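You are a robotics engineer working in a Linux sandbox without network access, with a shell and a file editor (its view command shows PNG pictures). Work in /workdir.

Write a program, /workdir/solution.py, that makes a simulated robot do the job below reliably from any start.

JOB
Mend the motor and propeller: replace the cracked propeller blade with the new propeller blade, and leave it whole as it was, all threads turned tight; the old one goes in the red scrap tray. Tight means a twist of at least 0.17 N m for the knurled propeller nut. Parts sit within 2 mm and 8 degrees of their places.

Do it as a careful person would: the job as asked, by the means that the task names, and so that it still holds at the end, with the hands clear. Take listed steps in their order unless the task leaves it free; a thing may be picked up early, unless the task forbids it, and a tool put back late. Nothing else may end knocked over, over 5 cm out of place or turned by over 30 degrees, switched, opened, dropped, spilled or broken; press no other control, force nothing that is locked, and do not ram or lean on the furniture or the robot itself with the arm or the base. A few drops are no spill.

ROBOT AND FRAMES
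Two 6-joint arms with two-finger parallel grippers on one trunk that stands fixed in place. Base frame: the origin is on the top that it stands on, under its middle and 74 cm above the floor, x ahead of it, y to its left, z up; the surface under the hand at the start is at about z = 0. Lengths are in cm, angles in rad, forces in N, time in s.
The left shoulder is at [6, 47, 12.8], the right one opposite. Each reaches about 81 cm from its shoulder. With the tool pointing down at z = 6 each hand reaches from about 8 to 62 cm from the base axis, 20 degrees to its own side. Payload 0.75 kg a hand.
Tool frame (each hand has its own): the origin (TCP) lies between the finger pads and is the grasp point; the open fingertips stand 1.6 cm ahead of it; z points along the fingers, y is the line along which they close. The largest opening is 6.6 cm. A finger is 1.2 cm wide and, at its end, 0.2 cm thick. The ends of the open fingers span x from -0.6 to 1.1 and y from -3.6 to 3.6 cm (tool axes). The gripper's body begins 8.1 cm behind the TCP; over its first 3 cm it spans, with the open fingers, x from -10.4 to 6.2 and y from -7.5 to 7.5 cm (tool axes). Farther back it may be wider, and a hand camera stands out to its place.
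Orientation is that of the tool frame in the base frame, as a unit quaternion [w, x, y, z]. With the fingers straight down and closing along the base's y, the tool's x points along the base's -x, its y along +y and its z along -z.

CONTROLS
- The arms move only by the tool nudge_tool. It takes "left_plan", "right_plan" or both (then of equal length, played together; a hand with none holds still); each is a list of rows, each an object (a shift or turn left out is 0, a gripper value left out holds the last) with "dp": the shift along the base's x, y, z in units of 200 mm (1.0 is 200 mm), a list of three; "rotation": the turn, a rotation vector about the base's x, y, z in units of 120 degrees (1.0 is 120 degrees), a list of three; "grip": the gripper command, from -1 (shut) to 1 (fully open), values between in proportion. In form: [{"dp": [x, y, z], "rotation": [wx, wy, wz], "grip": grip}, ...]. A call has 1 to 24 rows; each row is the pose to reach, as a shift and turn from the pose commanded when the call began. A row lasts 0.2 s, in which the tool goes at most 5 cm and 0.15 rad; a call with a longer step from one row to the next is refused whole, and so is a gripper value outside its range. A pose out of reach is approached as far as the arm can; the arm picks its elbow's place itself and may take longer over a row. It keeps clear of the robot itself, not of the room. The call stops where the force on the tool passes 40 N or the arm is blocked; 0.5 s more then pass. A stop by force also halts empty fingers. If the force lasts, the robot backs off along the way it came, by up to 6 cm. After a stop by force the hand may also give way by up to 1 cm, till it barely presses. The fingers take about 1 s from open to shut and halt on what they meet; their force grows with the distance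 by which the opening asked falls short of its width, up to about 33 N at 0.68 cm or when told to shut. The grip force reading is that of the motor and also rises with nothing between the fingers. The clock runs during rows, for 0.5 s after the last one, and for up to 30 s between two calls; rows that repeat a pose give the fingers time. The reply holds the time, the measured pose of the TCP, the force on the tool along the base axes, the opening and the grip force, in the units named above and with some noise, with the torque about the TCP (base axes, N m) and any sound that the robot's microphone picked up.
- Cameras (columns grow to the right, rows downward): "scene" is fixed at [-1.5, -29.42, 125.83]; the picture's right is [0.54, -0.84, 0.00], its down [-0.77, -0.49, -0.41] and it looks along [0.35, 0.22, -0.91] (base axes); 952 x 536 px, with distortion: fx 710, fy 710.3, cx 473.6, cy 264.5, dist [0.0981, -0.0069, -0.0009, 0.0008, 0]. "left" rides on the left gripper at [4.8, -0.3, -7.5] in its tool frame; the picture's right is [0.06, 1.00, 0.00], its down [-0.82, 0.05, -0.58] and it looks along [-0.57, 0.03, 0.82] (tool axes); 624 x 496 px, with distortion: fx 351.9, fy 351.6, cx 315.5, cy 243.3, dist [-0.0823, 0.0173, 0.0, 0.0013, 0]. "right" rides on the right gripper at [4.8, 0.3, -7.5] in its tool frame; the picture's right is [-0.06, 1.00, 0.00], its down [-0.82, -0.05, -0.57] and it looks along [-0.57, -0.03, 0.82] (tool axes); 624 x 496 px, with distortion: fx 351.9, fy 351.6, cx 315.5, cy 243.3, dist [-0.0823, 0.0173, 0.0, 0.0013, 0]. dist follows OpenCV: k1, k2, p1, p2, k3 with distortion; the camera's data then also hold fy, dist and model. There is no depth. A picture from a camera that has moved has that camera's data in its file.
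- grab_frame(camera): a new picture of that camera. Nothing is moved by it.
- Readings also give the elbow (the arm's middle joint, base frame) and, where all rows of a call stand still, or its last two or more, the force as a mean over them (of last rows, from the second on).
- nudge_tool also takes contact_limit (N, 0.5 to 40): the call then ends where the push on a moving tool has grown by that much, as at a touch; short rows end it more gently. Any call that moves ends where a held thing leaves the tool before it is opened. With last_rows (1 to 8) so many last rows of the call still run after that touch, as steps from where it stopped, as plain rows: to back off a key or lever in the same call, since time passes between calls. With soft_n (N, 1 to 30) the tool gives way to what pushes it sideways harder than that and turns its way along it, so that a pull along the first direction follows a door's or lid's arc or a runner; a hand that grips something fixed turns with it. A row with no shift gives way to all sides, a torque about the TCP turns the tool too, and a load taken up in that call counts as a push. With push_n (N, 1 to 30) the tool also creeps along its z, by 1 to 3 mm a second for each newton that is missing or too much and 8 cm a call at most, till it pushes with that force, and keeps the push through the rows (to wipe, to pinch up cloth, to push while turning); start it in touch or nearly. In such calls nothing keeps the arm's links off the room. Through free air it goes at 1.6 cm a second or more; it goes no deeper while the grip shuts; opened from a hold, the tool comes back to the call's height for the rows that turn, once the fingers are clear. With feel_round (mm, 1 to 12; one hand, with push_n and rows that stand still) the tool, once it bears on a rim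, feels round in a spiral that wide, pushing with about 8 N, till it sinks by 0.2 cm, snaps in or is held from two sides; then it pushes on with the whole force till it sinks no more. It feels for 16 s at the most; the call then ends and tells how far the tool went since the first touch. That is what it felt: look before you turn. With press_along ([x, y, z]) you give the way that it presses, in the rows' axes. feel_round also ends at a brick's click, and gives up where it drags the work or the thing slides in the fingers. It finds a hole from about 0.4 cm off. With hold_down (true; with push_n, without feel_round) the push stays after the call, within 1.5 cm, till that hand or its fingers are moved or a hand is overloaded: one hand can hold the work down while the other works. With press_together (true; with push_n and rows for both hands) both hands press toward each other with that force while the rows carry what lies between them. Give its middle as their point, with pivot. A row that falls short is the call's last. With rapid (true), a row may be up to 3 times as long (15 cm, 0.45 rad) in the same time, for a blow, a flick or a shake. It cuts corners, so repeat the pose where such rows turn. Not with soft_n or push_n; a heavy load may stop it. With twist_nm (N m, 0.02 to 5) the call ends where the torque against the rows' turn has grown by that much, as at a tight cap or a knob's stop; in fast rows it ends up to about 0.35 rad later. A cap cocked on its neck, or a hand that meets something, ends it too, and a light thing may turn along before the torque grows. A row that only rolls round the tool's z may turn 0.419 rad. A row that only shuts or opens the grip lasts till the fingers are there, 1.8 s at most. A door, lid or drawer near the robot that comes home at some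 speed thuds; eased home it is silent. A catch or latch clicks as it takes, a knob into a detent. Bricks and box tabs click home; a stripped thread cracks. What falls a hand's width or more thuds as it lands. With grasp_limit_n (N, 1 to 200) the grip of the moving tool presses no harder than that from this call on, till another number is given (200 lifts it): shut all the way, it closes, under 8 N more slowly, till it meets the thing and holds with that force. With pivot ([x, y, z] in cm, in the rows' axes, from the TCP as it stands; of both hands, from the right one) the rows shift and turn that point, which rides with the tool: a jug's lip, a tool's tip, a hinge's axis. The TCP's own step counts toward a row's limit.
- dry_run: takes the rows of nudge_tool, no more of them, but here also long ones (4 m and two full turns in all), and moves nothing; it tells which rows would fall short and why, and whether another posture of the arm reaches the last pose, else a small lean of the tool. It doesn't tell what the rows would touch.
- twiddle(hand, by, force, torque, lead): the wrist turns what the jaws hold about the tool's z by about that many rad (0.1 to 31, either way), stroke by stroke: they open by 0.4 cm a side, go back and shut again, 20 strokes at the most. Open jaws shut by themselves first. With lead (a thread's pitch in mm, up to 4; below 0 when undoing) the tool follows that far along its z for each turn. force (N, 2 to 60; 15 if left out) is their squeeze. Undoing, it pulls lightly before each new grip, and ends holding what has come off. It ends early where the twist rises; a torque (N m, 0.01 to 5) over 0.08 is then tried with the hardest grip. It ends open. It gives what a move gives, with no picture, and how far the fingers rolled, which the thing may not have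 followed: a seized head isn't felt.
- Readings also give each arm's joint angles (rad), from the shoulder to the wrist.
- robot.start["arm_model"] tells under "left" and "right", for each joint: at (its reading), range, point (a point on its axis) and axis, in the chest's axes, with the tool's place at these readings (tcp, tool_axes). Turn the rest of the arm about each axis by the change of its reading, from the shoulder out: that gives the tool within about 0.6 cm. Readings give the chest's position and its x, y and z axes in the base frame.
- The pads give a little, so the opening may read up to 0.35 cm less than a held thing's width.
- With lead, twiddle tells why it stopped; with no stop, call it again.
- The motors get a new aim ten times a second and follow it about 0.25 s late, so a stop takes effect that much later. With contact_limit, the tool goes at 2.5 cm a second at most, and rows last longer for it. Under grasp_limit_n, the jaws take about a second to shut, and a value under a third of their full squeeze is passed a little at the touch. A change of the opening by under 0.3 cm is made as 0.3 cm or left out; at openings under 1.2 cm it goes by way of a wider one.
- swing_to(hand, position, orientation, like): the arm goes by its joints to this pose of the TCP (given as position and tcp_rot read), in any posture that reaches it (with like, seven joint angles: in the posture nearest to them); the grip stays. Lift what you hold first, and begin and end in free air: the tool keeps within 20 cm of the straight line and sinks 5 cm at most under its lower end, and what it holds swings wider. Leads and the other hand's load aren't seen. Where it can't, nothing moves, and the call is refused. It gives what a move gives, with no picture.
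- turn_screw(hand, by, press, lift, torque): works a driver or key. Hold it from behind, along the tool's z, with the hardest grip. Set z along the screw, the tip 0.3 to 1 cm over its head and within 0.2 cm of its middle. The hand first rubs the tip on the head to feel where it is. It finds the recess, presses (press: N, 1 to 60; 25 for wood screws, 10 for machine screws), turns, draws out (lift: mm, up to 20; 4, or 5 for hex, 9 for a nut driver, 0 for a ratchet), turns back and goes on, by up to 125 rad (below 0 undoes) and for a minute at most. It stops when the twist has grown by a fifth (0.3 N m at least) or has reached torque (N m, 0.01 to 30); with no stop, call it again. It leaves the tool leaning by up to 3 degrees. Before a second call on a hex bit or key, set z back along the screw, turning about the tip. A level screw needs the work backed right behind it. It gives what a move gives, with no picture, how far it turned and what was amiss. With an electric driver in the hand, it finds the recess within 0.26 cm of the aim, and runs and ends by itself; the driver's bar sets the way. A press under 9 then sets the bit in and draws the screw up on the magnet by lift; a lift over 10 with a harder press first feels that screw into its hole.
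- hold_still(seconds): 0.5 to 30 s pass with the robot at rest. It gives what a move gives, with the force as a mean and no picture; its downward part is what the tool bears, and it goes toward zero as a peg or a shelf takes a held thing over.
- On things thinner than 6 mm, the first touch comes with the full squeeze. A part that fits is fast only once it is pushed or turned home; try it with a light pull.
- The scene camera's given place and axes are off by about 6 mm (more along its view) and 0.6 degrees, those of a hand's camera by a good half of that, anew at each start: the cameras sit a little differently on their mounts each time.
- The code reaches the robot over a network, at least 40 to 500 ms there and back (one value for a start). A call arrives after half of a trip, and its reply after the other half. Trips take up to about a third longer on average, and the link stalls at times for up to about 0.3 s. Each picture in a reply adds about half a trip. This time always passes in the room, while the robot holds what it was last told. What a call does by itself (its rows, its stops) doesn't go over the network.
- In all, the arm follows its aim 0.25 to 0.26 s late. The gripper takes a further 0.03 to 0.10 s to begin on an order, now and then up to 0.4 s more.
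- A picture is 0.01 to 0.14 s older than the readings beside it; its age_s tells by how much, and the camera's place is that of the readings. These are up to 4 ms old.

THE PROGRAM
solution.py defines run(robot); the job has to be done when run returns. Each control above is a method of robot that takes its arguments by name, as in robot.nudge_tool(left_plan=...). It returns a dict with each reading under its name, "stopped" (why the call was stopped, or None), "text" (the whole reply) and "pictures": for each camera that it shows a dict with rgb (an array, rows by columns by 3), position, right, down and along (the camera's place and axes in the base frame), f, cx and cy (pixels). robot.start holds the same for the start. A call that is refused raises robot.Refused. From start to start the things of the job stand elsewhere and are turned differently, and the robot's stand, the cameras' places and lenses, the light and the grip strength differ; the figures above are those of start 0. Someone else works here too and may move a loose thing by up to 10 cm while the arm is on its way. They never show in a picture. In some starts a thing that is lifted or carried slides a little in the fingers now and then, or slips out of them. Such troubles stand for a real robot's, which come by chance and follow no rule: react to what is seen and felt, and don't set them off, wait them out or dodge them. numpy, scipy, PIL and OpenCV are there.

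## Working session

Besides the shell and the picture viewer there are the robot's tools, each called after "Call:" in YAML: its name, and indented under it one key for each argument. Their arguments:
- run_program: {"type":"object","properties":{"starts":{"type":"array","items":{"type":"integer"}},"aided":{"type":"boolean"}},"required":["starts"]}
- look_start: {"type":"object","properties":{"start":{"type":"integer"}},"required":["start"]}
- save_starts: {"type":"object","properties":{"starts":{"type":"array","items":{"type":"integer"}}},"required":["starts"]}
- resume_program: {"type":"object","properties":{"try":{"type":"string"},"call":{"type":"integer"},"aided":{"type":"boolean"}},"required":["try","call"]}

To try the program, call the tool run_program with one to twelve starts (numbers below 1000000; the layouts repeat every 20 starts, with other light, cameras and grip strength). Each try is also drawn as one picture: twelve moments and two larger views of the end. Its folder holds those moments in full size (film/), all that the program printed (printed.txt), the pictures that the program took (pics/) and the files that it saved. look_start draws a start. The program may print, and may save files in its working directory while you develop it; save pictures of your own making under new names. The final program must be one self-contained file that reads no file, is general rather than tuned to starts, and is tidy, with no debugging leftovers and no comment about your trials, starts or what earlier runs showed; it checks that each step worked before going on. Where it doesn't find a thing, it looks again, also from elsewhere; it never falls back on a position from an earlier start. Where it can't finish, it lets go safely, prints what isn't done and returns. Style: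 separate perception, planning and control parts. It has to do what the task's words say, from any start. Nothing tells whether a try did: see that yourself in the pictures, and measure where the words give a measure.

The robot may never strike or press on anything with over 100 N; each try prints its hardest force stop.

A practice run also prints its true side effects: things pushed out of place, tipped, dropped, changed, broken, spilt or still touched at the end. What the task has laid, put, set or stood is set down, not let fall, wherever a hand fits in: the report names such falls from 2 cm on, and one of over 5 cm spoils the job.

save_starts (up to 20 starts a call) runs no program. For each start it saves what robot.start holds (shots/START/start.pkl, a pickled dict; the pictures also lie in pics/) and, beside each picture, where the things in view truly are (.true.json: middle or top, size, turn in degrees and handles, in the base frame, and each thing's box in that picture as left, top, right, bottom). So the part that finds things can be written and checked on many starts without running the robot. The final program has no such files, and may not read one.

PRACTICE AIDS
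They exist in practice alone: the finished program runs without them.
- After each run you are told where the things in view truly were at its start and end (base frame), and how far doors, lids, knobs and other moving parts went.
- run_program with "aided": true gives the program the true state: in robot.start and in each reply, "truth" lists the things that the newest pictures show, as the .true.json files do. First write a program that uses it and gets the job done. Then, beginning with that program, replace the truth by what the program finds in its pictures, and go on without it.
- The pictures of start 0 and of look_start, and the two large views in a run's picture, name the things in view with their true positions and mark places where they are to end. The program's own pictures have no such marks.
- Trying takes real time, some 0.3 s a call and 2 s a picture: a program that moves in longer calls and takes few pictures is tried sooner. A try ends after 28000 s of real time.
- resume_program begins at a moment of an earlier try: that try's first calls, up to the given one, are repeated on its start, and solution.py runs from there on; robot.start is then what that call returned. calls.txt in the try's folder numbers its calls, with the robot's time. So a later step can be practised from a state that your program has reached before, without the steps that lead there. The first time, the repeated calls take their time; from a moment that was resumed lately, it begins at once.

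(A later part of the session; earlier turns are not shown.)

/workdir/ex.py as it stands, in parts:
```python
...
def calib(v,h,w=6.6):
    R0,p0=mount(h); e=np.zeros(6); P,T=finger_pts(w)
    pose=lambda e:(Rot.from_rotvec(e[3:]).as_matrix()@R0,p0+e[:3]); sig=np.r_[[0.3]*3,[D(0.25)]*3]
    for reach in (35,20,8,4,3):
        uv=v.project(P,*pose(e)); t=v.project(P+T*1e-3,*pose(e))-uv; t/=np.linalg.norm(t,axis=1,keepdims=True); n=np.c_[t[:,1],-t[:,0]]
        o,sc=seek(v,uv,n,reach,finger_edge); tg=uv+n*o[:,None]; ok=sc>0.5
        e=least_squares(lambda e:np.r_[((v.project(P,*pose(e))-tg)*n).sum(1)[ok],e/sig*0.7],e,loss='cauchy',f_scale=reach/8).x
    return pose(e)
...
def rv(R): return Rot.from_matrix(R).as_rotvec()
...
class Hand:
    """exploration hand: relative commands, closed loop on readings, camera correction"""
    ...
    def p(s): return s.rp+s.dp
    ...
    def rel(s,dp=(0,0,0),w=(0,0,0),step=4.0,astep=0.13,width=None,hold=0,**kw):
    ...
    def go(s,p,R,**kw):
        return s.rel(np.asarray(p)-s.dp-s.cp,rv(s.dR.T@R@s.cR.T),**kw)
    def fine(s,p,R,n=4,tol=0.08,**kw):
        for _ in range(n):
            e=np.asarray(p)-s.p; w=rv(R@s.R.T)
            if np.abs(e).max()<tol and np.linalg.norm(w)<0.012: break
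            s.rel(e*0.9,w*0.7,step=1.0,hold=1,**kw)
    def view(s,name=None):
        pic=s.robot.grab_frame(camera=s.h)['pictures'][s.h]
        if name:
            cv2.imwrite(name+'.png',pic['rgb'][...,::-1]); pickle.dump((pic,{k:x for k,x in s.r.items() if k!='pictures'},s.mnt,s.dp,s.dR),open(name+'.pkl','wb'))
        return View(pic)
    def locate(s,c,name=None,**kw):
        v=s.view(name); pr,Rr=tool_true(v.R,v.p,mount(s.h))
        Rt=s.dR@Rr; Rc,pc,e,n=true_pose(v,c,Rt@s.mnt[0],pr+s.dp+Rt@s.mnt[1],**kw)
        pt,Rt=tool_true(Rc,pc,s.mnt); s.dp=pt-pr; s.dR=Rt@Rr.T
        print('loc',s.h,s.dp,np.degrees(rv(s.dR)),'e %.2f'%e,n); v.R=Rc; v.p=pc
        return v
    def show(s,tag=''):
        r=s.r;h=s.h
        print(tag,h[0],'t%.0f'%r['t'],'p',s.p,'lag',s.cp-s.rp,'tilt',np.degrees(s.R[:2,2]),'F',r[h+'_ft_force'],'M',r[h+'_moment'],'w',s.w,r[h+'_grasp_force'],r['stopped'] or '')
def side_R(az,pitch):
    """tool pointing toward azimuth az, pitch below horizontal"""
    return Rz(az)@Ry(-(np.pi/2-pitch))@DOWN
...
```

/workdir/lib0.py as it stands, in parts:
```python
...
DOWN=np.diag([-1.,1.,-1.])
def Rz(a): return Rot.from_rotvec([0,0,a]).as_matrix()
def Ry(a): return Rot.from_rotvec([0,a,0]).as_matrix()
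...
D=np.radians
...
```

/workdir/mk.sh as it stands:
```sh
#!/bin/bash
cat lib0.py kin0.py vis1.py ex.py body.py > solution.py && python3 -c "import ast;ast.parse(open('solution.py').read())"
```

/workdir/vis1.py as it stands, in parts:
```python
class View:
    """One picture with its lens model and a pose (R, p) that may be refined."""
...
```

Call:
run_program:
  starts: [0]
  aided: true

```text
start 0: the program ran to its end; ended at 29 s after 33 calls; force stops 0; side effects: spinner is still touched; picture: runs/007_start0/film.png
truly, at the start (base frame, cm): black cross mount middle [33.0, -1.5, 4.8], turned -90.0 degrees; red motor bell middle [33.0, -1.5, 8.8], turned -90.0 degrees; silver drive collar middle [33.0, -1.5, 8.2], turned -90.0 degrees; grey propeller hub middle [33.0, -1.5, 9.2], turned 180.0 degrees; propeller blade middle [41.5, 16.4, 1.5], turned -90.0 degrees; propeller blade middle [36.1, -6.8, 9.3], turned -60.0 degrees; propeller blade middle [36.1, 3.8, 9.3], turned 60.0 degrees; blue hub plate middle [33.0, -1.5, 10.1], turned -90.0 degrees; white spinner back plate middle [33.0, -1.5, 10.9], turned -90.0 degrees; orange spinner middle [33.0, -1.5, 13.3], turned -90.0 degrees; cracked propeller blade middle [26.9, -1.5, 9.3], turned -180.0 degrees; red scrap tray top [45.5, -20.5, 1.6], turned 90.0 degrees; motor stand middle [33.0, -1.5, 3.0], turned -90.0 degrees; red scrap tray middle [45.5, -20.5, 2.3], turned -90.0 degrees; motor building board middle [37.0, -1.5, 0.6], turned -90.0 degrees; blue club t-shirt middle [30.0, -48.2, 5.3], its own corners (two of the hem, then the upper outer ends) [[42.1, -46.1, 5.5], [41.7, -52.6, 5.0], [33.0, -55.3, 5.1], [33.5, -41.0, 5.3]], the middle of its top edge [42.6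, -48.2, 4.9], 27% lying open
truly, at the end (base frame, cm): black cross mount middle [33.0, -1.5, 4.8], turned -90.0 degrees; copper wound stator middle [33.0, -1.6, 5.6], turned -90.0 degrees; motor bearing middle [33.0, -1.6, 6.9], turned -91.0 degrees; red motor bell middle [33.0, -1.4, 13.9], turned -90.0 degrees; silver drive collar middle [33.0, -1.4, 13.2], turned -90.0 degrees; grey propeller hub middle [33.0, -1.4, 14.3], turned 180.0 degrees; propeller blade middle [41.5, 16.4, 1.5], turned -90.0 degrees; propeller blade middle [36.1, -6.7, 14.4], turned -60.0 degrees; propeller blade middle [36.1, 3.9, 14.4], turned 60.0 degrees; blue hub plate middle [33.0, -1.4, 15.2], turned -90.0 degrees; white spinner back plate middle [33.0, -1.4, 16.0], turned -90.0 degrees; orange spinner middle [33.0, -1.4, 18.4], turned -90.0 degrees; cracked propeller blade middle [26.9, -1.3, 14.4], turned 180.0 degrees; red scrap tray top [45.5, -20.5, 1.6], turned 90.0 degrees; motor stand middle [33.0, -1.5, 3.0], turned -90.0 degrees; motor building board middle [37.0, -1.5, 0.6], turned -90.0 degrees
loc right [ 0.02  0.71 -0.38] [-1.47 -3.61 -1.72] e 0.13 171
loc right [-0.07  0.72 -0.49] [-1.64 -3.59 -1.85] e 0.11 167
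above r t14 p [33.18 -1.16 18.43] lag [-0.02 -0.29  1.88] tilt [0.1  0.05] F [6.5, 9.4, 2.5] M [-0.03, -0.04, 0.0] w 6.6 0.0 
loc right [-0.02  0.68 -0.49] [-1.71 -3.67 -1.22] e 0.13 151
down r t20 p [33.21 -1.09 13.48] lag [ 0.04  0.2  -0.11] tilt [0.54 0.98] F [-1.9, -3.4, -0.7] M [0.12, -0.09, 0.01] w 6.6 0.1 
grip r t22 p [33.17 -1.07 13.46] lag [ 0.08  0.18 -0.09] tilt [0.4  0.76] F [-5.9, -7.7, 0.5] M [0.21, -0.03, 0.0] w 4.81 32.5 
up0 r t23 p [33.14 -1.19 13.48] lag [0.11 0.3  0.69] tilt [0.15 0.5 ] F [-5.4, -8.9, -4.2] M [0.22, -0.1, -0.01] w 4.81 32.9 
up1 r t24 p [33.13 -1.2  14.63] lag [0.12 0.31 0.34] tilt [0.21 0.39] F [-5.8, -10.4, -4.5] M [0.11, -0.07, 0.0] w 4.81 33.2 
up2 r t25 p [33.17 -1.11 15.42] lag [0.08 0.22 0.35] tilt [0.21 0.39] F [-5.8, -10.2, -5.8] M [0.15, -0.05, 0.0] w 4.81 32.0 
up3 r t26 p [33.11 -1.22 16.02] lag [0.14 0.33 0.55] tilt [0.06 0.18] F [-6.3, -9.9, -6.2] M [0.15, -0.1, 0.03] w 4.81 33.0 
up4 r t27 p [33.12 -1.21 16.89] lag [0.13 0.32 0.48] tilt [0.11 0.34] F [-6.8, -10.8, -5.4] M [0.12, -0.1, 0.0] w 4.81 33.1 
up5 r t28 p [33.2  -1.13 17.75] lag [0.05 0.24 0.42] tilt [0.11 0.34] F [-6.1, -10.7, -6.6] M [0.12, -0.11, -0.02] w 4.81 32.8 
up6 r t28 p [33.29 -1.03 18.46] lag [-0.04  0.14  0.51] tilt [0.26 0.29] F [-7.7, -11.4, -6.6] M [0.11, -0.1, 0.0] w 4.81 32.9
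```

```bash
cd /workdir && python3 mont.py runs/007_start0/{l0,l1,lu3,lu6,r2,r3}.png -r -c 3 -o tmp/m.png
```

```text
(no output)
```

View /workdir/tmp/m.png

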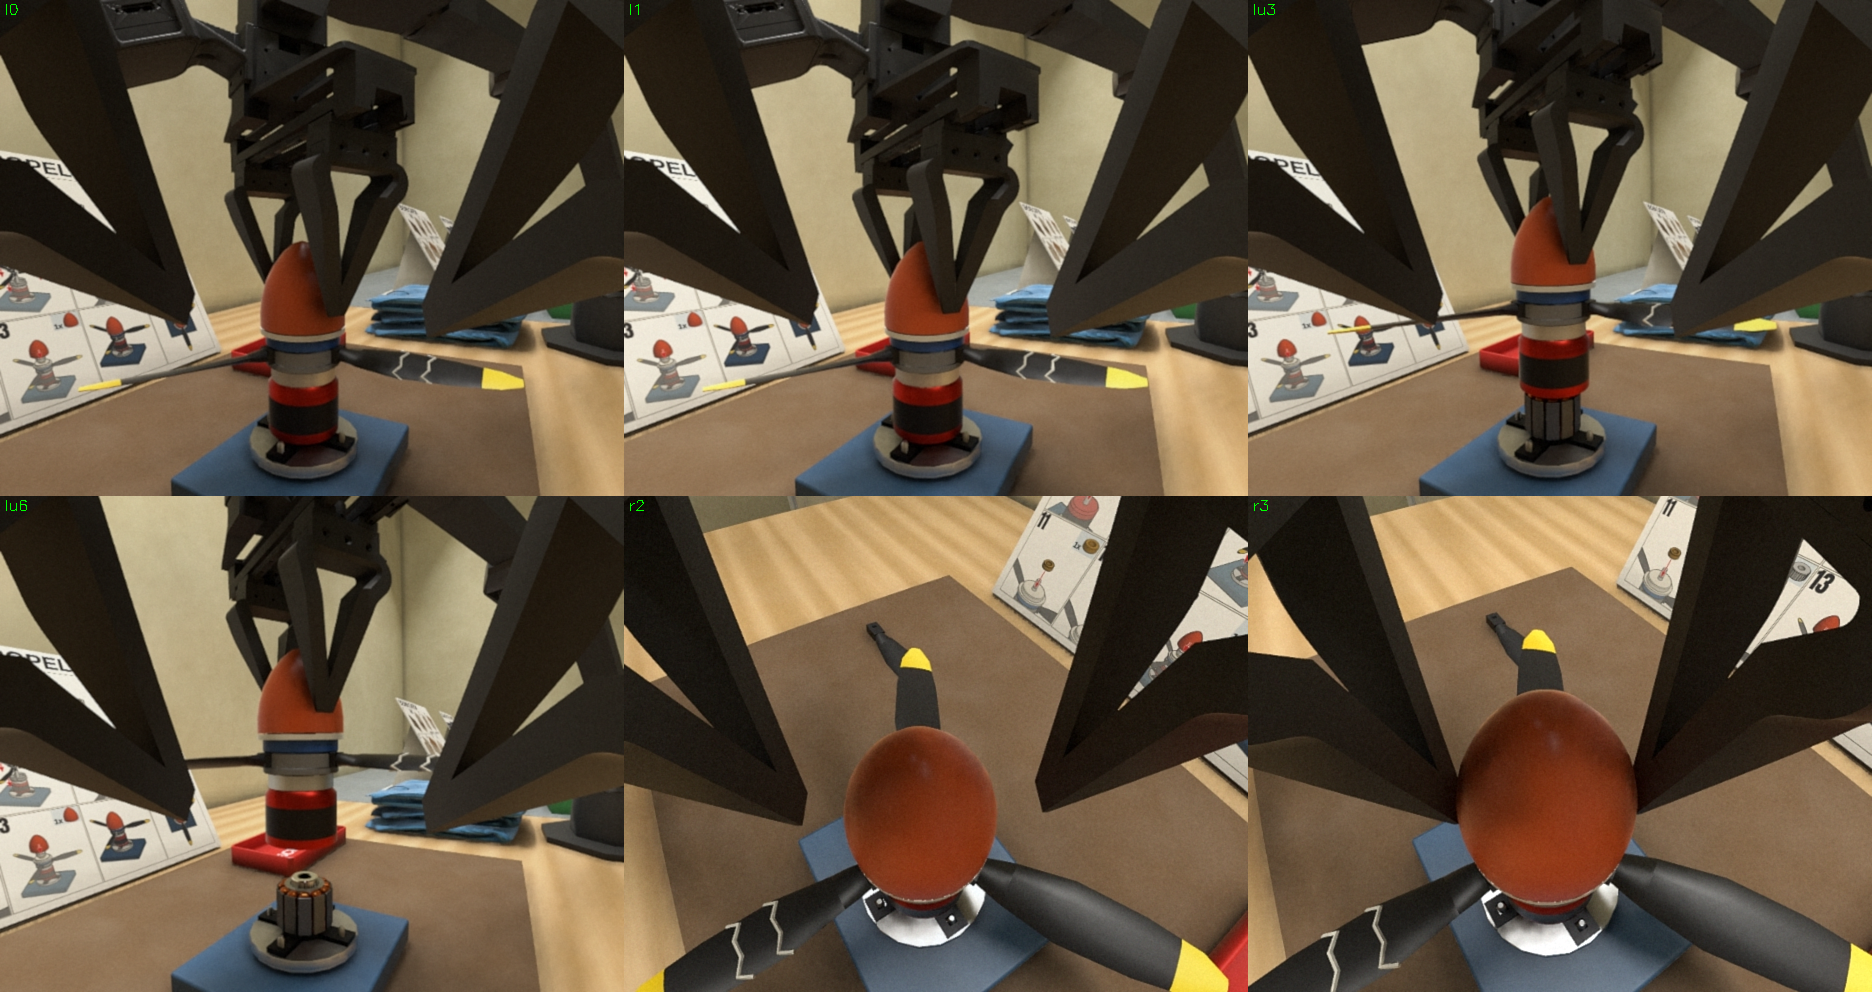

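```bash
cd /workdir && cat > body.py <<'E'
def run(robot):
    c=np.array([33,-1.5])
    H={h:Hand(robot,h,calib(View(robot.start['pictures'][h]),h)) for h in ('left','right')}
    L,R=H['left'],H['right']
    L.cR=R.cR=DOWN
    a=D(120); u=np.array([np.cos(a),np.sin(a),0]); C=np.r_[c,0]
    W=Rz(D(60))@DOWN; off=-W[:,0]*0.35
    L.go(C+u*8+[0,0,22],side_R(a-np.pi,D(80))); L.locate(c,'l0')
    L.go(C+u*12+[0,0,16],side_R(a-np.pi,D(55))); L.locate(c,'l1',reaches=(25,12,6,3,3))
    L.go(C+u*14+[0,0,12],side_R(a-np.pi,D(35))); L.locate(c,'l2',reaches=(18,12,6,3,3))
    S=side_R(a-np.pi,D(12))
    L.go(C+u*14+[0,0,9],S); L.fine(C+u*14+[0,0,8.5],S); L.locate(c,'l3',reaches=(12,6,3,3),sig=(0.3,0.03))
    L.rel(C+u*7+[0,0,7.3]-L.p,width=5.6,step=2); L.fine(C+u*6+[0,0,7.2],S); L.show('pre'); L.view('l4')
    R.go(C+[-1,-3,22],W); R.locate(c,'r0')
    L.fine(C+u*3+[0,0,7.1],S,n=2); L.view('l5'); L.fine(C+u*1.1+[0,0,7.0],S); L.show('at'); L.view('l6')
    L.rel(width=0,hold=2); L.show('grip'); L.view('l7'); R.view('r1')
    R.go(C+off+[0,0,19.5],W); R.fine(C+off+[0,0,19],W); R.locate(c,'r2')
    R.rel([0,0,15-R.p[2]],step=1.5); R.fine(C+off+[0,0,13.0],W); R.show('down')
    R.rel(width=0,hold=2); R.show('grip'); R.view('r3'); L.view('l8')
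    for k in range(7):
        R.rel([0,0,1.0],step=0.4); R.show('up%d'%k); L.r=R.r; L.show()
    R.view('r4'); L.view('l9')
    pickle.dump({h:(H[h].mnt,H[h].dp,H[h].dR,H[h].cp,H[h].cR) for h in H},open('state.pkl','wb'))
E
./mk.sh
```

```text
(no output)
```

Call:
run_program:
  starts: [0]
  aided: true

```text
start 0: the program ran to its end; ended at 46 s after 53 calls; force stops 0; side effects: motor bell is still touched; spinner is still touched; picture: runs/008_start0/film.png
truly, at the start (base frame, cm): black cross mount middle [33.0, -1.5, 4.8], turned -90.0 degrees; red motor bell middle [33.0, -1.5, 8.8], turned -90.0 degrees; silver drive collar middle [33.0, -1.5, 8.2], turned -90.0 degrees; grey propeller hub middle [33.0, -1.5, 9.2], turned 180.0 degrees; propeller blade middle [41.5, 16.4, 1.5], turned -90.0 degrees; propeller blade middle [36.1, -6.8, 9.3], turned -60.0 degrees; propeller blade middle [36.1, 3.8, 9.3], turned 60.0 degrees; blue hub plate middle [33.0, -1.5, 10.1], turned -90.0 degrees; white spinner back plate middle [33.0, -1.5, 10.9], turned -90.0 degrees; orange spinner middle [33.0, -1.5, 13.3], turned -90.0 degrees; cracked propeller blade middle [26.9, -1.5, 9.3], turned -180.0 degrees; red scrap tray top [45.5, -20.5, 1.6], turned 90.0 degrees; motor stand middle [33.0, -1.5, 3.0], turned -90.0 degrees; red scrap tray middle [45.5, -20.5, 2.3], turned -90.0 degrees; motor building board middle [37.0, -1.5, 0.6], turned -90.0 degrees; blue club t-shirt middle [30.0, -48.2, 5.3], its own corners (two of the hem, then the upper outer ends) [[42.1, -46.1, 5.5], [41.7, -52.6, 5.0], [33.0, -55.3, 5.1], [33.5, -41.0, 5.3]], the middle of its top edge [42.6, -48.2, 4.9], 27% lying open
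truly, at the end (base frame, cm): black cross mount middle [33.0, -1.5, 4.8], turned -90.0 degrees; copper wound stator middle [33.0, -1.6, 5.6], turned -90.0 degrees; red motor bell middle [32.9, -1.7, 8.8], turned -86.0 degrees; silver drive collar middle [32.9, -1.7, 8.2], turned -86.0 degrees; grey propeller hub middle [32.9, -1.7, 9.2], turned -176.0 degrees; propeller blade middle [41.5, 16.4, 1.5], turned -90.0 degrees; propeller blade middle [36.3, -6.8, 9.3], turned -56.0 degrees; propeller blade middle [35.8, 3.7, 9.4], turned 61.0 degrees; blue hub plate middle [32.9, -1.7, 10.2], turned -86.0 degrees; white spinner back plate middle [32.9, -1.7, 11.0], turned -86.0 degrees; knurled propeller nut middle [33.0, -1.7, 12.5], turned -86.0 degrees; orange spinner middle [33.0, -1.7, 21.8], turned -87.0 degrees; cracked propeller blade middle [26.8, -2.3, 9.4], turned -174.0 degrees; red scrap tray top [45.5, -20.5, 1.6], turned 90.0 degrees; motor stand middle [33.0, -1.5, 3.0], turned -90.0 degrees; motor building board middle [37.0, -1.5, 0.6], turned -90.0 degrees
.18] tilt [ 28.23 -48.39] F [-1.8, 5.5, 2.0] M [0.21, 0.12, -0.06] w 5.59 0.2 
loc right [ 0.04  0.68 -0.35] [-1.48 -3.59 -1.76] e 0.13 160
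at l t24 p [32.57 -0.57  6.99] lag [ -0.81   0.9  -11.73] tilt [ 28.29 -48.36] F [1.0, 1.4, 1.3] M [0.16, 0.11, -0.05] w 5.59 0.0 
grip l t26 p [32.86 -0.4   7.01] lag [ -1.1    0.73 -11.75] tilt [ 28.45 -48.3 ] F [0.5, 3.4, 0.1] M [0.06, 0.06, -0.06] w 4.09 33.2 
loc right [-0.09  0.69 -0.49] [-1.65 -3.61 -1.84] e 0.11 118
down r t36 p [33.24 -1.21 13.05] lag [0.09 0.06 1.54] tilt [0.06 0.13] F [6.4, 10.6, 2.1] M [-0.14, 0.08, 0.02] w 6.6 0.2 
grip r t38 p [33.15 -1.17 13.07] lag [0.18 0.02 1.52] tilt [0.01 0.23] F [0.7, 3.6, -0.9] M [0.03, 0.03, -0.02] w 4.9 32.7 
up0 r t39 p [33.15 -1.21 13.88] lag [0.18 0.06 1.71] tilt [0.   0.23] F [-1.4, -2.1, -3.6] M [0.15, -0.03, -0.02] w 4.9 32.3 
 l t39 p [32.89 -0.44  7.01] lag [ -1.13   0.77 -11.75] tilt [ 28.51 -48.28] F [1.5, 2.5, 0.8] M [0.08, 0.05, -0.03] w 4.09 32.4 
up1 r t40 p [33.16 -1.23 15.05] lag [0.17 0.08 1.54] tilt [0.2  0.34] F [-1.8, -3.3, -3.7] M [0.14, -0.06, 0.03] w 4.9 32.9 
 l t40 p [32.89 -0.44  7.01] lag [ -1.13   0.77 -11.75] tilt [ 28.51 -48.28] F [1.8, 2.5, 0.0] M [0.11, 0.03, 0.01] w 4.09 32.1 
up2 r t41 p [33.16 -1.31 16.37] lag [0.17 0.16 1.22] tilt [0.35 0.55] F [-1.6, -4.1, -4.3] M [0.17, -0.1, -0.02] w 4.9 32.5 
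 l t41 p [32.88 -0.44  7.01] lag [ -1.12   0.77 -11.75] tilt [ 28.51 -48.28] F [2.2, 1.6, 0.7] M [0.12, 0.05, -0.01] w 4.09 32.3 
up3 r t42 p [33.21 -1.28 18.33] lag [0.12 0.13 0.26] tilt [0.98 1.3 ] F [-5.6, -8.9, -4.5] M [0.12, -0.11, -0.02] w 4.9 32.7 
 l t42 p [32.88 -0.44  7.01] lag [ -1.12   0.77 -11.75] tilt [ 28.51 -48.28] F [1.2, 2.2, 1.1] M [0.1, 0.03, 0.02] w 4.09 32.1 
up4 r t44 p [33.24 -1.28 19.66] lag [ 0.09  0.13 -0.07] tilt [1.07 1.61] F [-6.3, -10.8, -4.9] M [0.16, -0.12, 0.01] w 4.9 32.8 
 l t44 p [32.88 -0.44  7.01] lag [ -1.12   0.77 -11.75] tilt [ 28.51 -48.28] F [1.4, 1.7, 0.9] M [0.09, 0.03, 0.01] w 4.09 32.4 
up5 r t45 p [33.28 -1.25 20.52] lag [0.05 0.1  0.07] tilt [1.02 1.46] F [-7.7, -11.8, -5.1] M [0.08, -0.12, 0.03] w 4.9 32.7 
 l t45 p [32.88 -0.44  7.01] lag [ -1.12   0.77 -11.75] tilt [ 28.51 -48.28] F [1.4, 2.4, 0.5] M [0.09, 0.01, 0.03] w 4.09 32.4 
up6 r t46 p [33.26 -1.27 21.5 ] lag [0.07 0.12 0.09] tilt [1.07 1.62] F [-7.1, -9.5, -5.5] M [0.09, -0.08, -0.01] w 4.9 32.6 
 l t46 p [32.88 -0.44  7.  ] lag [ -1.12   0.77 -11.74] tilt [ 28.55 -48.27] F [1.8, 2.2, -0.2] M [0.02, 0.0, 0.06] w 4.09 32.5
```

```bash
cd /workdir && head -8 runs/008_start0/printed.txt; python3 mont.py runs/008_start0/{l2,l3,l4,l6,l7,l9,r1,r3,r4}.png -r -c 3 -o tmp/m.png; tail -22 runs/008_start0/calls.txt
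```

```text
loc left [ 0.74  0.2  -0.28] [ 3.25 -1.8  -0.58] e 0.11 122
loc left [ 0.43 -0.12 -0.41] [ 3.36 -1.51 -2.12] e 0.11 150
loc left [ 0.46 -0.28 -0.21] [ 3.15  0.25 -3.08] e 0.18 150
loc left [-0.63 -0.34 -0.38] [ 2.26  0.12 -3.46] e 0.17 85
pre l t15 p [30.05  3.71  7.21] lag [ -0.71   0.76 -12.18] tilt [ 28.23 -48.39] F [-1.8, 5.5, 2.0] M [0.21, 0.12, -0.06] w 5.59 0.2 
loc right [ 0.04  0.68 -0.35] [-1.48 -3.59 -1.76] e 0.13 160
at l t24 p [32.57 -0.57  6.99] lag [ -0.81   0.9  -11.73] tilt [ 28.29 -48.36] F [1.0, 1.4, 1.3] M [0.16, 0.11, -0.05] w 5.59 0.0 
grip l t26 p [32.86 -0.4   7.01] lag [ -1.1    0.73 -11.75] tilt [ 28.45 -48.3 ] F [0.5, 3.4, 0.1] M [0.06, 0.06, -0.06] w 4.09 33.2 
32 27.8 s nudge_tool
33 28.7 s nudge_tool
34 29.6 s nudge_tool
35 30.6 s nudge_tool
36 30.6 s grab_frame
37 32.0 s nudge_tool
38 33.1 s nudge_tool
39 34.0 s nudge_tool
40 35.0 s nudge_tool
41 36.0 s nudge_tool
42 37.5 s nudge_tool
43 37.5 s grab_frame
44 37.7 s grab_frame
45 38.9 s nudge_tool
46 40.0 s nudge_tool
47 41.2 s nudge_tool
48 42.3 s nudge_tool
49 43.5 s nudge_tool
50 44.6 s nudge_tool
51 45.8 s nudge_tool
52 45.8 s grab_frame
53 45.9 s grab_frame
```

View /workdir/tmp/m.png

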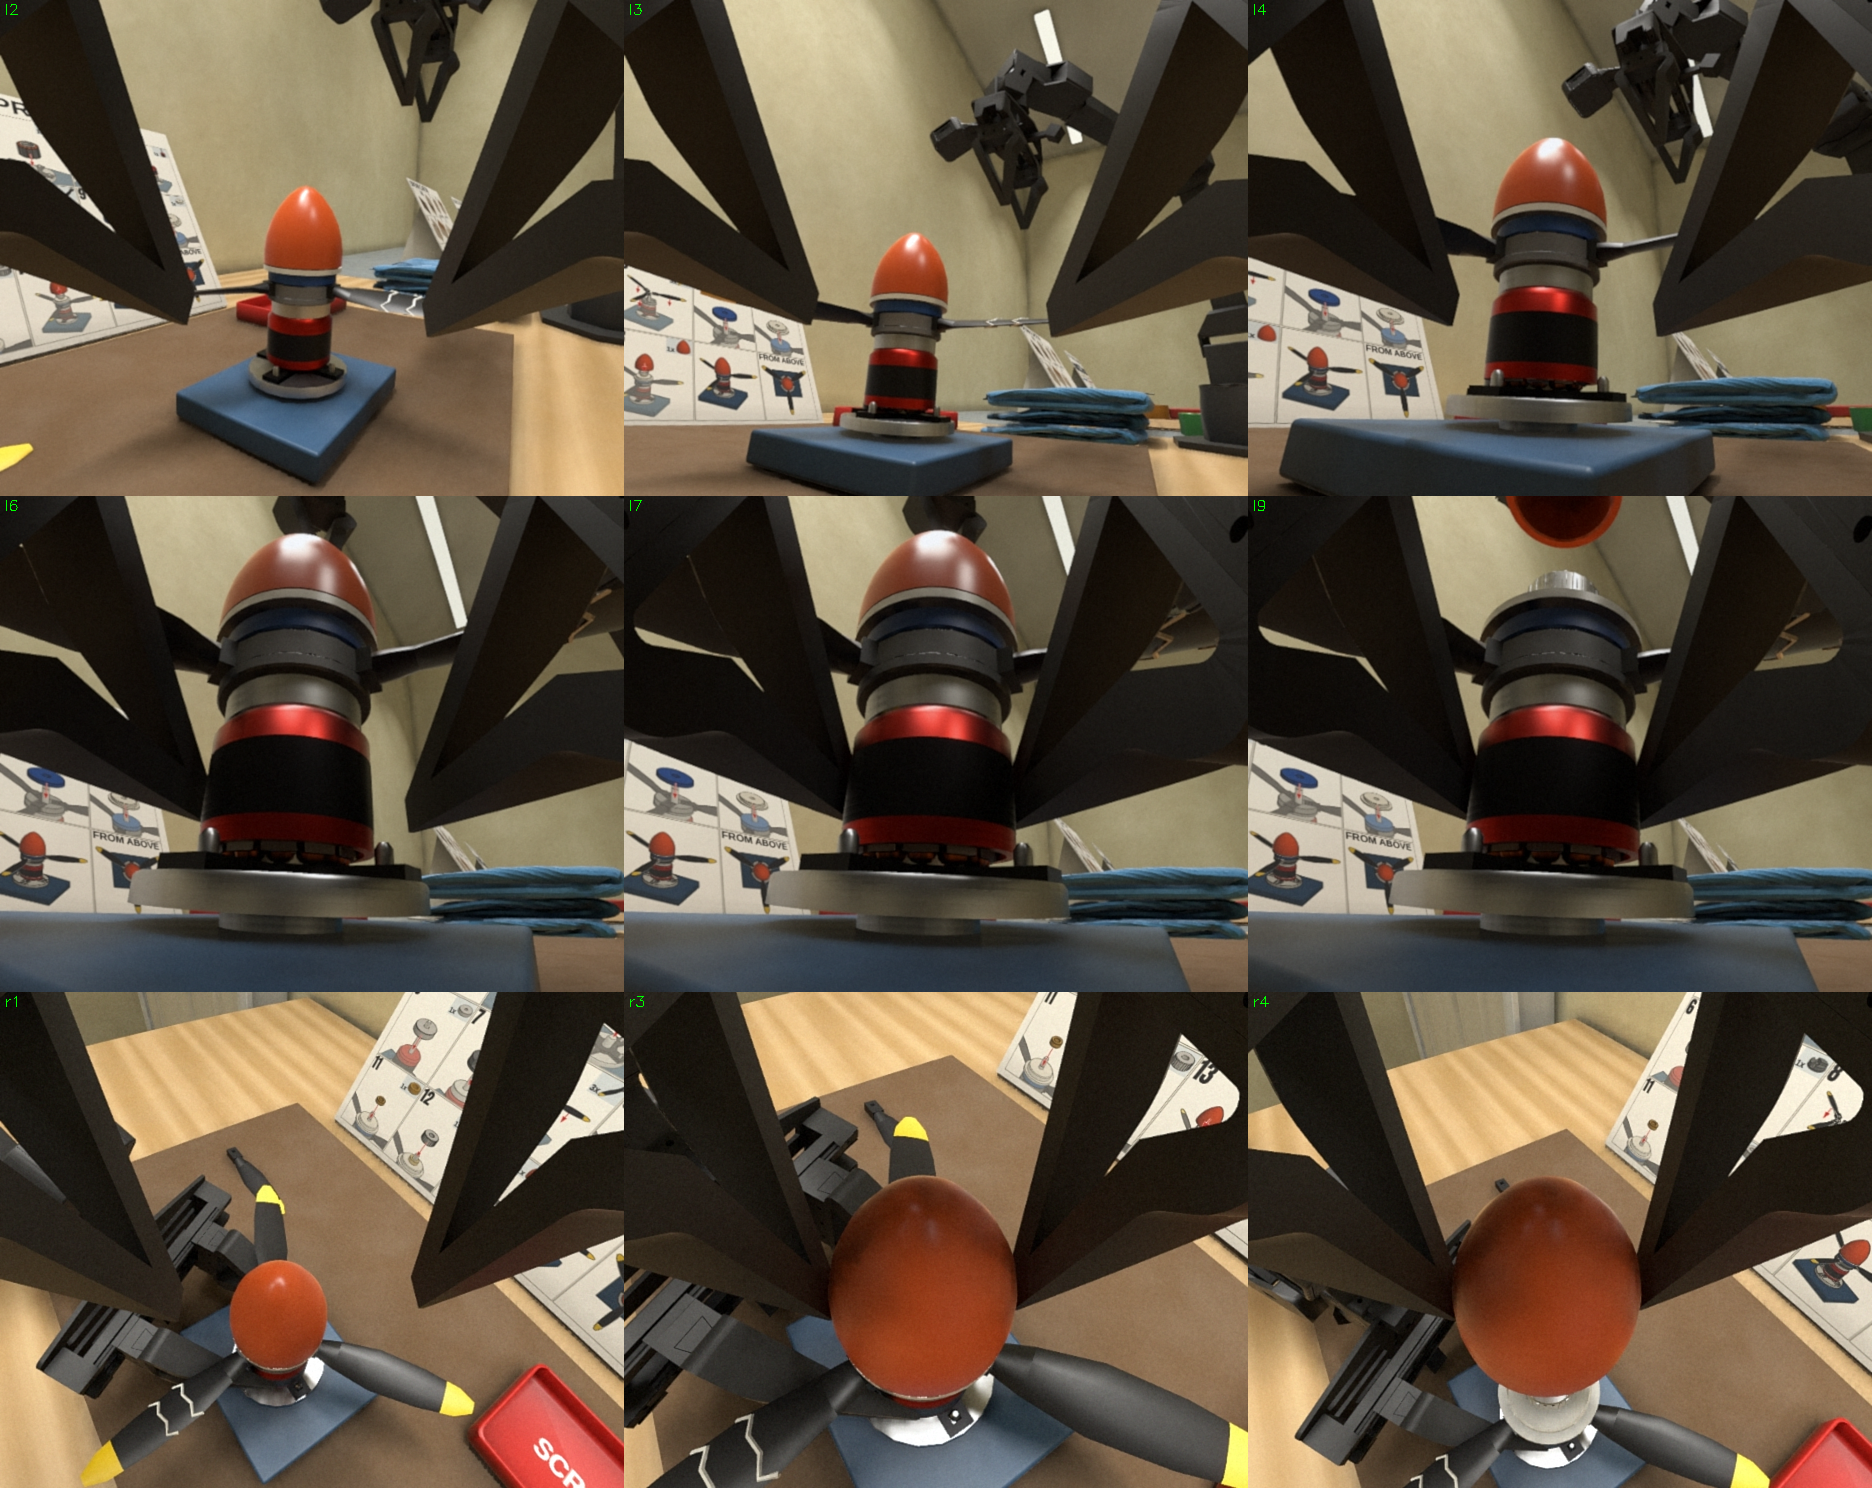

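```bash
cd /workdir && cat >> ex.py <<'E'
def restore(robot):
    import base64
    st=pickle.loads(base64.b64decode(STATE)); H={}
    for h in ('left','right'):
        H[h]=Hand(robot,h,st[h][0]); H[h].dp,H[h].dR,H[h].cp,H[h].cR=st[h][1:]
    return H['left'],H['right']
def keep(L,R):
    pickle.dump({X.h:(X.mnt,X.dp,X.dR,X.cp,X.cR) for X in (L,R)},open('state.pkl','wb'))
    R.rel(); 
def things(r,*keys):
    T=r.get('truth') or []
    for t in T:
        if any(k in t['name'] for k in keys): print('   T',t['name'],t.get('centre'),t.get('size'),t.get('yaw'),t.get('tilt'),t.get('foot_top_z'))
def extra(r):
    print('   ','|'.join(l for l in r['text'].split('\n') if not l.startswith(('left_','right_','chest','t:','truth'))))
E
cat > mk.sh <<'E'
#!/bin/bash
( cat lib0.py kin0.py vis1.py ex.py; if [ -n "$1" ]; then echo "STATE='$(base64 -w0 runs/$1/state.pkl)'"; fi; cat body.py ) > solution.py && python3 -c "import ast;ast.parse(open('solution.py').read())"
E
sed -i 's/^        pic=s.robot.grab_frame(camera=s.h)\[.pictures.\]\[s.h\]/        s.g=s.robot.grab_frame(camera=s.h); pic=s.g["pictures"][s.h]/' ex.py
cat > body.py <<'E'
def run(robot):
    c=np.array([33,-1.5]); C=np.r_[c,0]; W=Rz(D(60))@DOWN; off=-W[:,0]*0.35
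    L,R=restore(robot)
    R.go([24,-26,20],W); R.go([24,-26,5],W,step=3); R.view('r0')
    for k in range(7):
        R.rel([0,0,-0.5],step=0.4); R.show('dn%d'%k)
    R.rel(width=6.6,hold=3); R.rel([0,0,8],step=2); R.view('r1'); things(R.g,'spinner')
    R.go([26,-16,20],W); R.go(C+off+[0,0,19],W); R.fine(C+off+[0,0,18],W); R.locate(c,'r2'); things(R.g,'nut','washer','bell','plate')
    R.fine(C+off+[0,0,16],W); R.view('r3');  R.show()
    W2=Rz(D(60))@Ry(D(-25))@DOWN
    R.go(C+W[:,0]*4+[0,0,15],W2); R.view('r4'); things(R.g,'nut','washer')
    R.go(C+off+[0,0,18],W); R.fine(C+off+[0,0,16],W)
    keep(L,R)
E
./mk.sh 008_start0
```

```text
(no output)
```

Call:
resume_program:
  try: "008_start0"
  call: 51
  aided: true

```text
start 0: the program ran to its end; ended at 79 s after 33 calls; force stops 0; side effects: motor bell is still touched; picture: runs/009_start0/film.png
truly, at the start (base frame, cm): black cross mount middle [33.0, -1.5, 4.8], turned -90.0 degrees; red motor bell middle [33.0, -1.5, 8.8], turned -90.0 degrees; silver drive collar middle [33.0, -1.5, 8.2], turned -90.0 degrees; grey propeller hub middle [33.0, -1.5, 9.2], turned 180.0 degrees; propeller blade middle [41.5, 16.4, 1.5], turned -90.0 degrees; propeller blade middle [36.1, -6.8, 9.3], turned -60.0 degrees; propeller blade middle [36.1, 3.8, 9.3], turned 60.0 degrees; blue hub plate middle [33.0, -1.5, 10.1], turned -90.0 degrees; white spinner back plate middle [33.0, -1.5, 10.9], turned -90.0 degrees; orange spinner middle [33.0, -1.5, 13.3], turned -90.0 degrees; cracked propeller blade middle [26.9, -1.5, 9.3], turned -180.0 degrees; red scrap tray top [45.5, -20.5, 1.6], turned 90.0 degrees; motor stand middle [33.0, -1.5, 3.0], turned -90.0 degrees; red scrap tray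 middle [45.5, -20.5, 2.3], turned -90.0 degrees; motor building board middle [37.0, -1.5, 0.6], turned -90.0 degrees; blue club t-shirt middle [30.0, -48.2, 5.3], its own corners (two of the hem, then the upper outer ends) [[42.1, -46.1, 5.5], [41.7, -52.6, 5.0], [33.0, -55.3, 5.1], [33.5, -41.0, 5.3]], the middle of its top edge [42.6, -48.2, 4.9], 27% lying open
truly, at the end (base frame, cm): black cross mount middle [33.0, -1.6, 4.8], turned -90.0 degrees; red motor bell middle [32.9, -1.7, 8.8], turned -86.0 degrees; silver drive collar middle [32.9, -1.7, 8.2], turned -86.0 degrees; grey propeller hub middle [32.9, -1.7, 9.2], turned -176.0 degrees; propeller blade middle [41.5, 16.3, 1.5], turned -90.0 degrees; propeller blade middle [36.3, -6.8, 9.3], turned -56.0 degrees; propeller blade middle [35.8, 3.7, 9.4], turned 61.0 degrees; white spinner back plate middle [32.9, -1.7, 11.0], turned -86.0 degrees; knurled propeller nut middle [32.9, -1.7, 12.5], turned -86.0 degrees; orange spinner middle [24.0, -26.9, 3.7], turned -85.0 degrees; cracked propeller blade middle [26.8, -2.3, 9.4], turned -174.0 degrees; red scrap tray top [45.5, -20.5, 1.6], turned 90.0 degrees; motor stand middle [33.0, -1.5, 3.0], turned -90.0 degrees; motor building board middle [37.0, -1.5, 0.6], turned -90.0 degrees; red scrap tray middle [45.5, -20.5, 2.3], turned -90.0 degrees; motor leaflet middle [66.6, 1.0, 13.3], turned -89.0 degrees
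dn0 r t50 p [ 23.88 -26.09   5.34] lag [ 0.12  0.09 -0.84] tilt [-0.09  0.18] F [0.2, -0.3, 3.3] M [-0.11, 0.07, 0.0] w 4.9 32.6 
dn1 r t51 p [ 23.86 -26.09   4.69] lag [ 0.14  0.09 -0.69] tilt [0.01 0.24] F [0.3, 0.9, 3.1] M [-0.08, 0.08, 0.02] w 4.9 32.5 
dn2 r t52 p [ 23.94 -26.12   4.15] lag [ 0.06  0.12 -0.65] tilt [-0.09  0.18] F [0.6, 1.1, 2.8] M [-0.12, 0.11, 0.0] w 4.9 32.5 
dn3 r t53 p [ 23.91 -26.16   3.71] lag [ 0.09  0.16 -0.71] tilt [-0.09  0.19] F [0.2, 1.3, 2.8] M [-0.13, 0.06, 0.03] w 4.9 32.3 
dn4 r t54 p [ 23.93 -26.12   3.21] lag [ 0.07  0.12 -0.71] tilt [0.01 0.24] F [0.2, -1.0, 9.0] M [-0.18, 0.01, 0.0] w 4.9 32.9 
dn5 r t55 p [ 23.94 -26.08   3.09] lag [ 0.06  0.08 -1.09] tilt [0.1  0.56] F [-3.0, -2.7, 15.6] M [-0.39, -0.06, -0.02] w 4.9 33.6 
dn6 r t56 p [ 23.93 -26.05   3.  ] lag [ 0.07  0.05 -1.5 ] tilt [0.2  0.61] F [-6.7, -8.3, 28.2] M [-0.36, 0.28, -0.06] w 4.9 33.1 
   T white spinner back plate [32.9, -1.7, 11.0] [5.0, 5.0, 0.9] -86.0 1 [10.5, 11.5]
   T orange spinner [24.0, -26.9, 3.7] [5.0, 5.0, 5.0] -85.0 0 [1.2, 6.2]
loc right [-0.06  0.73 -0.49] [-1.66 -3.63 -1.74] e 0.13 132
   T red motor bell [32.9, -1.7, 8.8] [4.2, 4.2, 8.3] -86.0 1 [4.6, 13.0]
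   T white spinner back plate [32.9, -1.7, 11.0] [5.0, 5.0, 0.9] -86.0 1 [10.5, 11.4]
   T knurled propeller nut [32.9, -1.7, 12.5] [2.5, 2.5, 1.1] -86.0 1 [12.0, 13.1]
 r t70 p [33.2  -1.24 16.69] lag [ 0.28  0.1  -0.22] tilt [0.48 0.62] F [-2.5, -4.8, 0.4] M [0.03, 0.0, 0.04] w 6.6 0.0 
   T brass washer [32.9, -1.7, 11.7] [1.8, 1.8, 0.6] -86.0 1 [11.4, 12.0]
   T knurled propeller nut [32.9, -1.7, 12.5] [2.5, 2.5, 1.1] -86.0 1 [12.0, 13.1]
```

```bash
cd /workdir && python3 mont.py runs/009_start0/{r0,r1,r2,r3,r4}.png -r -c 3 -o tmp/m.png; python3 mont.py runs/009_start0/{r3,r4}.png -r -c 2 -s 3 --crop 170,20,470,320 -o tmp/m2.png; tail -3 runs/009_start0/calls.txt; head -3 runs/009_start0/calls.txt
```

```text
82 77.0 s nudge_tool
83 77.9 s nudge_tool
84 78.9 s nudge_tool
1 2.5 s nudge_tool
2 2.5 s grab_frame
3 4.0 s nudge_tool
```

View /workdir/tmp/m2.png

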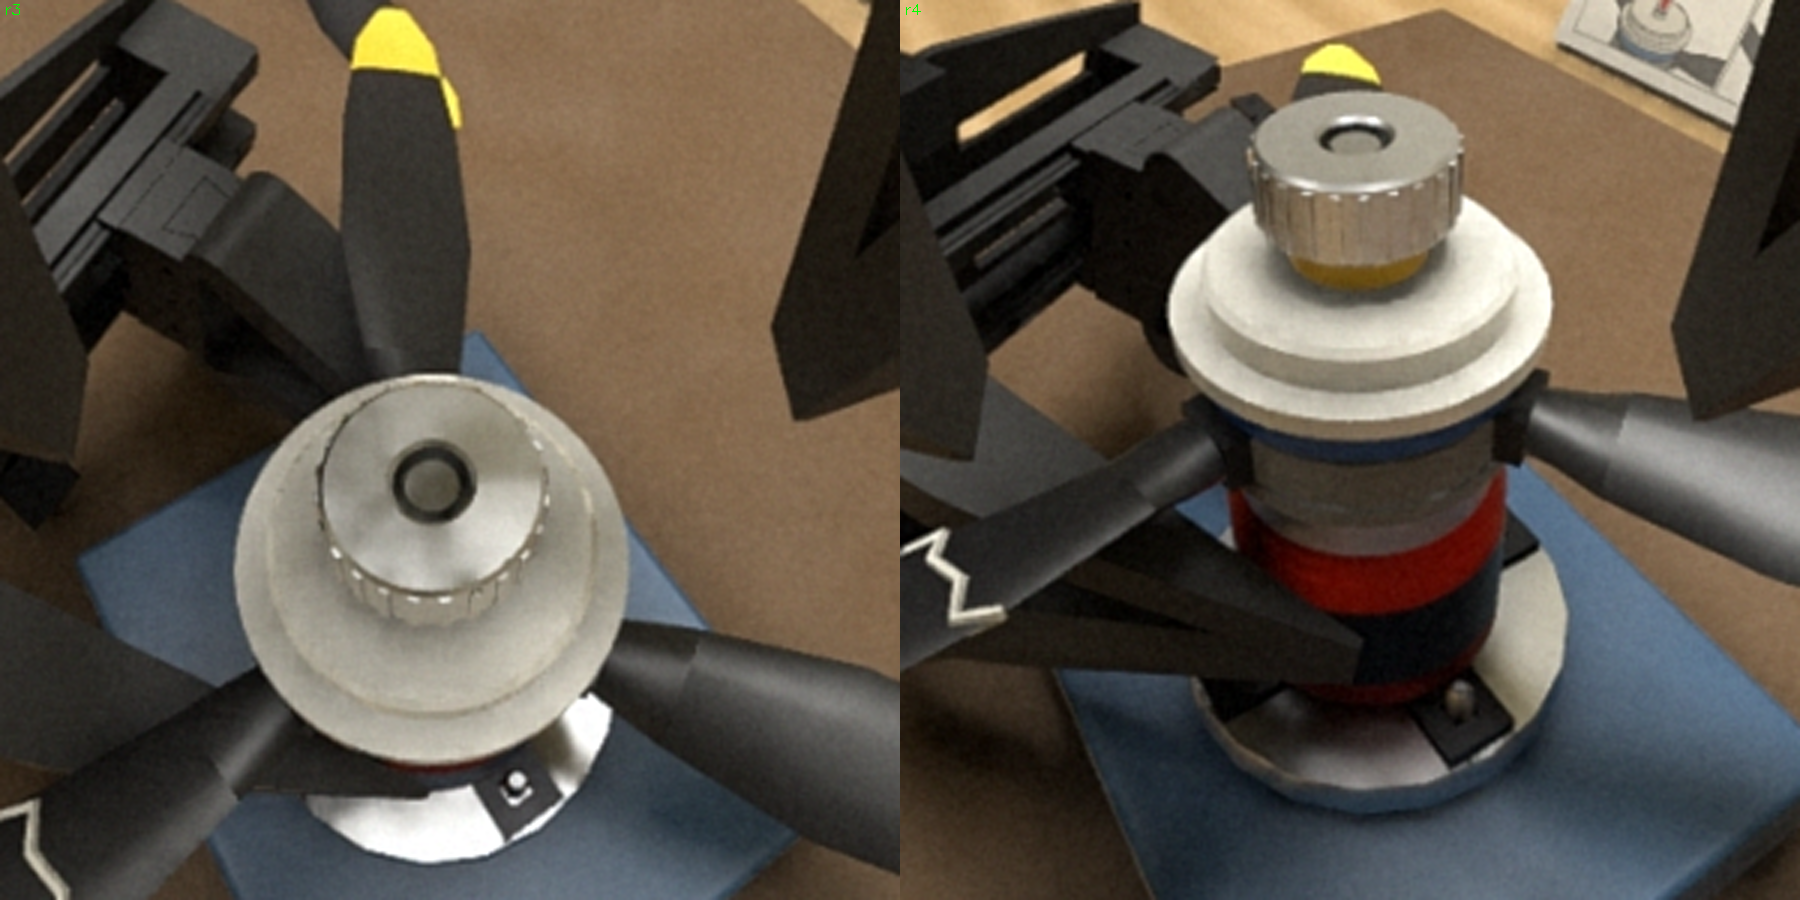

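```bash
cd /workdir && cat > body.py <<'E'
def run(robot):
    c=np.array([33,-1.5]); C=np.r_[32.92,-1.7,0]; W=Rz(D(60))@DOWN; off=-W[:,0]*0.1
    L,R=restore(robot)
    R.rel(width=3.8,hold=1)
    R.fine(C+off+[0,0,14.6],W,n=2); R.locate(c,'r0',reaches=(6,3,3)); R.fine(C+off+[0,0,13.65],W,n=6,tol=0.05); R.show('at'); R.view('r1')
    for k in range(4):
        R.r=robot.twiddle(hand='right',by=-3.14,force=30); extra(R.r); R.show('tw'); print(np.degrees(rv(R.R@W.T)),R.r['right_joint angles'])
        R.view('t%d'%k); things(R.g,'nut','washer','bell')
    keep(L,R)
E
./mk.sh 009_start0
```

```text
(no output)
```

Call:
resume_program:
  try: "009_start0"
  call: 84
  aided: true

```text
start 0: the program ran to its end; ended at 258 s after 16 calls; force stops 0; side effects: motor bell is still touched; prop blade is still touched; prop blade old is still touched; picture: runs/010_start0/film.png
truly, at the start (base frame, cm): black cross mount middle [33.0, -1.5, 4.8], turned -90.0 degrees; red motor bell middle [33.0, -1.5, 8.8], turned -90.0 degrees; silver drive collar middle [33.0, -1.5, 8.2], turned -90.0 degrees; grey propeller hub middle [33.0, -1.5, 9.2], turned 180.0 degrees; propeller blade middle [41.5, 16.4, 1.5], turned -90.0 degrees; propeller blade middle [36.1, -6.8, 9.3], turned -60.0 degrees; propeller blade middle [36.1, 3.8, 9.3], turned 60.0 degrees; blue hub plate middle [33.0, -1.5, 10.1], turned -90.0 degrees; white spinner back plate middle [33.0, -1.5, 10.9], turned -90.0 degrees; orange spinner middle [33.0, -1.5, 13.3], turned -90.0 degrees; cracked propeller blade middle [26.9, -1.5, 9.3], turned -180.0 degrees; red scrap tray top [45.5, -20.5, 1.6], turned 90.0 degrees; motor stand middle [33.0, -1.5, 3.0], turned -90.0 degrees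; red scrap tray middle [45.5, -20.5, 2.3], turned -90.0 degrees; motor building board middle [37.0, -1.5, 0.6], turned -90.0 degrees; blue club t-shirt middle [30.0, -48.2, 5.3], its own corners (two of the hem, then the upper outer ends) [[42.1, -46.1, 5.5], [41.7, -52.6, 5.0], [33.0, -55.3, 5.1], [33.5, -41.0, 5.3]], the middle of its top edge [42.6, -48.2, 4.9], 27% lying open
truly, at the end (base frame, cm): black cross mount middle [32.9, -1.6, 4.8], turned -90.0 degrees; copper wound stator middle [32.8, -1.6, 5.6], turned -92.0 degrees; red motor bell middle [32.8, -1.7, 8.8], turned -89.0 degrees; silver drive collar middle [32.8, -1.7, 8.2], turned -89.0 degrees; grey propeller hub middle [32.8, -1.7, 9.2], turned -176.0 degrees; propeller blade middle [41.5, 16.3, 1.5], turned -91.0 degrees; propeller blade middle [36.2, -6.8, 9.2], turned -55.0 degrees; propeller blade middle [35.7, 3.6, 9.3], turned 61.0 degrees; blue hub plate middle [32.7, -1.7, 10.2], turned -73.0 degrees; white spinner back plate middle [32.7, -1.7, 11.0], turned -73.0 degrees; knurled propeller nut middle [32.7, -1.7, 12.7], turned 34.0 degrees; orange spinner middle [24.0, -27.0, 3.7], turned -85.0 degrees; cracked propeller blade middle [26.6, -2.3, 9.2], turned -174.0 degrees; red scrap tray top [45.4, -20.6, 1.6], turned 90.0 degrees; motor stand middle [32.9, -1.6, 3.0], turned -90.0 degrees; motor building board middle [36.9, -1.6, 0.6], turned -90.0 degrees
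loc right [ 0.02  0.7  -0.5 ] [-1.71 -3.67 -1.19] e 0.15 114
at r t84 p [33.02 -1.58 13.65] lag [-0.03 -0.    1.83] tilt [0.16 0.23] F [6.5, 11.3, 2.3] M [-0.15, 0.06, 0.03] w 3.79 0.1 
    fingers rolled: -3.142|strokes: 7
tw r t134 p [32.86 -1.55 13.28] lag [ 0.13 -0.03  2.2 ] tilt [1.52 1.07] F [1.0, 2.6, 0.7] M [-0.01, 0.08, -0.01] w 3.76 0.1 
[ -1.51  -1.97 145.45] [1.009, 0.595, 0.0, 0.997, 0.058, 1.529, -2.601]
   T red motor bell [32.8, -1.7, 8.8] [4.2, 4.2, 8.3] -88.0 1 [4.6, 13.0]
   T knurled propeller nut [32.8, -1.7, 12.6] [2.5, 2.5, 1.1] 91.0 1 [12.0, 13.2]
    fingers rolled: -2.251|strokes: 3
tw r t194 p [32.64 -1.58 14.19] lag [ 0.35 -0.    1.29] tilt [0.95 0.54] F [3.1, 4.8, 1.1] M [-0.06, 0.02, 0.01] w 6.6 0.0 
[ -1.36  -0.91 170.94] [1.011, 0.6, 0.0, 0.955, 0.061, 1.578, -3.04]
   T red motor bell [32.8, -1.7, 8.8] [4.2, 4.2, 8.3] -89.0 1 [4.6, 13.0]
   T knurled propeller nut [32.7, -1.8, 12.7] [2.5, 2.5, 1.1] -143.0 1 [12.1, 13.2]
    fingers rolled: -3.142|strokes: 4
tw r t240 p [32.73 -1.52 14.51] lag [ 0.26 -0.06  0.97] tilt [0.93 0.8 ] F [-4.4, -7.5, -2.3] M [0.16, -0.15, 0.01] w 5.67 0.0 
[ -0.56  -1.4  124.93] [1.009, 0.6, 0.0, 0.944, 0.065, 1.583, -2.241]
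   T red motor bell [32.7, -1.7, 8.8] [4.2, 4.2, 8.3] -89.0 1 [4.6, 13.0]
   T knurled propeller nut [32.7, -1.7, 12.7] [2.5, 2.5, 1.1] 34.0 1 [12.1, 13.3]
    fingers rolled: 0.0|strokes: 0|stopped: the grip shut on nothing
tw r t257 p [32.81 -1.57 14.78] lag [ 0.18 -0.01  0.7 ] tilt [1.2  0.75] F [0.5, -0.9, 0.2] M [-0.03, 0.04, 0.03] w 0.0 25.9 the grip shut on nothing
[-0.41 -1.53 93.42] [1.009, 0.602, 0.0, 0.932, 0.058, 1.593, -1.688]
   T red motor bell [32.8, -1.7, 8.8] [4.2, 4.2, 8.3] -89.0 1 [4.6, 13.0]
   T knurled propeller nut [32.7, -1.7, 12.7] [2.5, 2.5, 1.1] 34.0 1 [12.1, 13.3]
```

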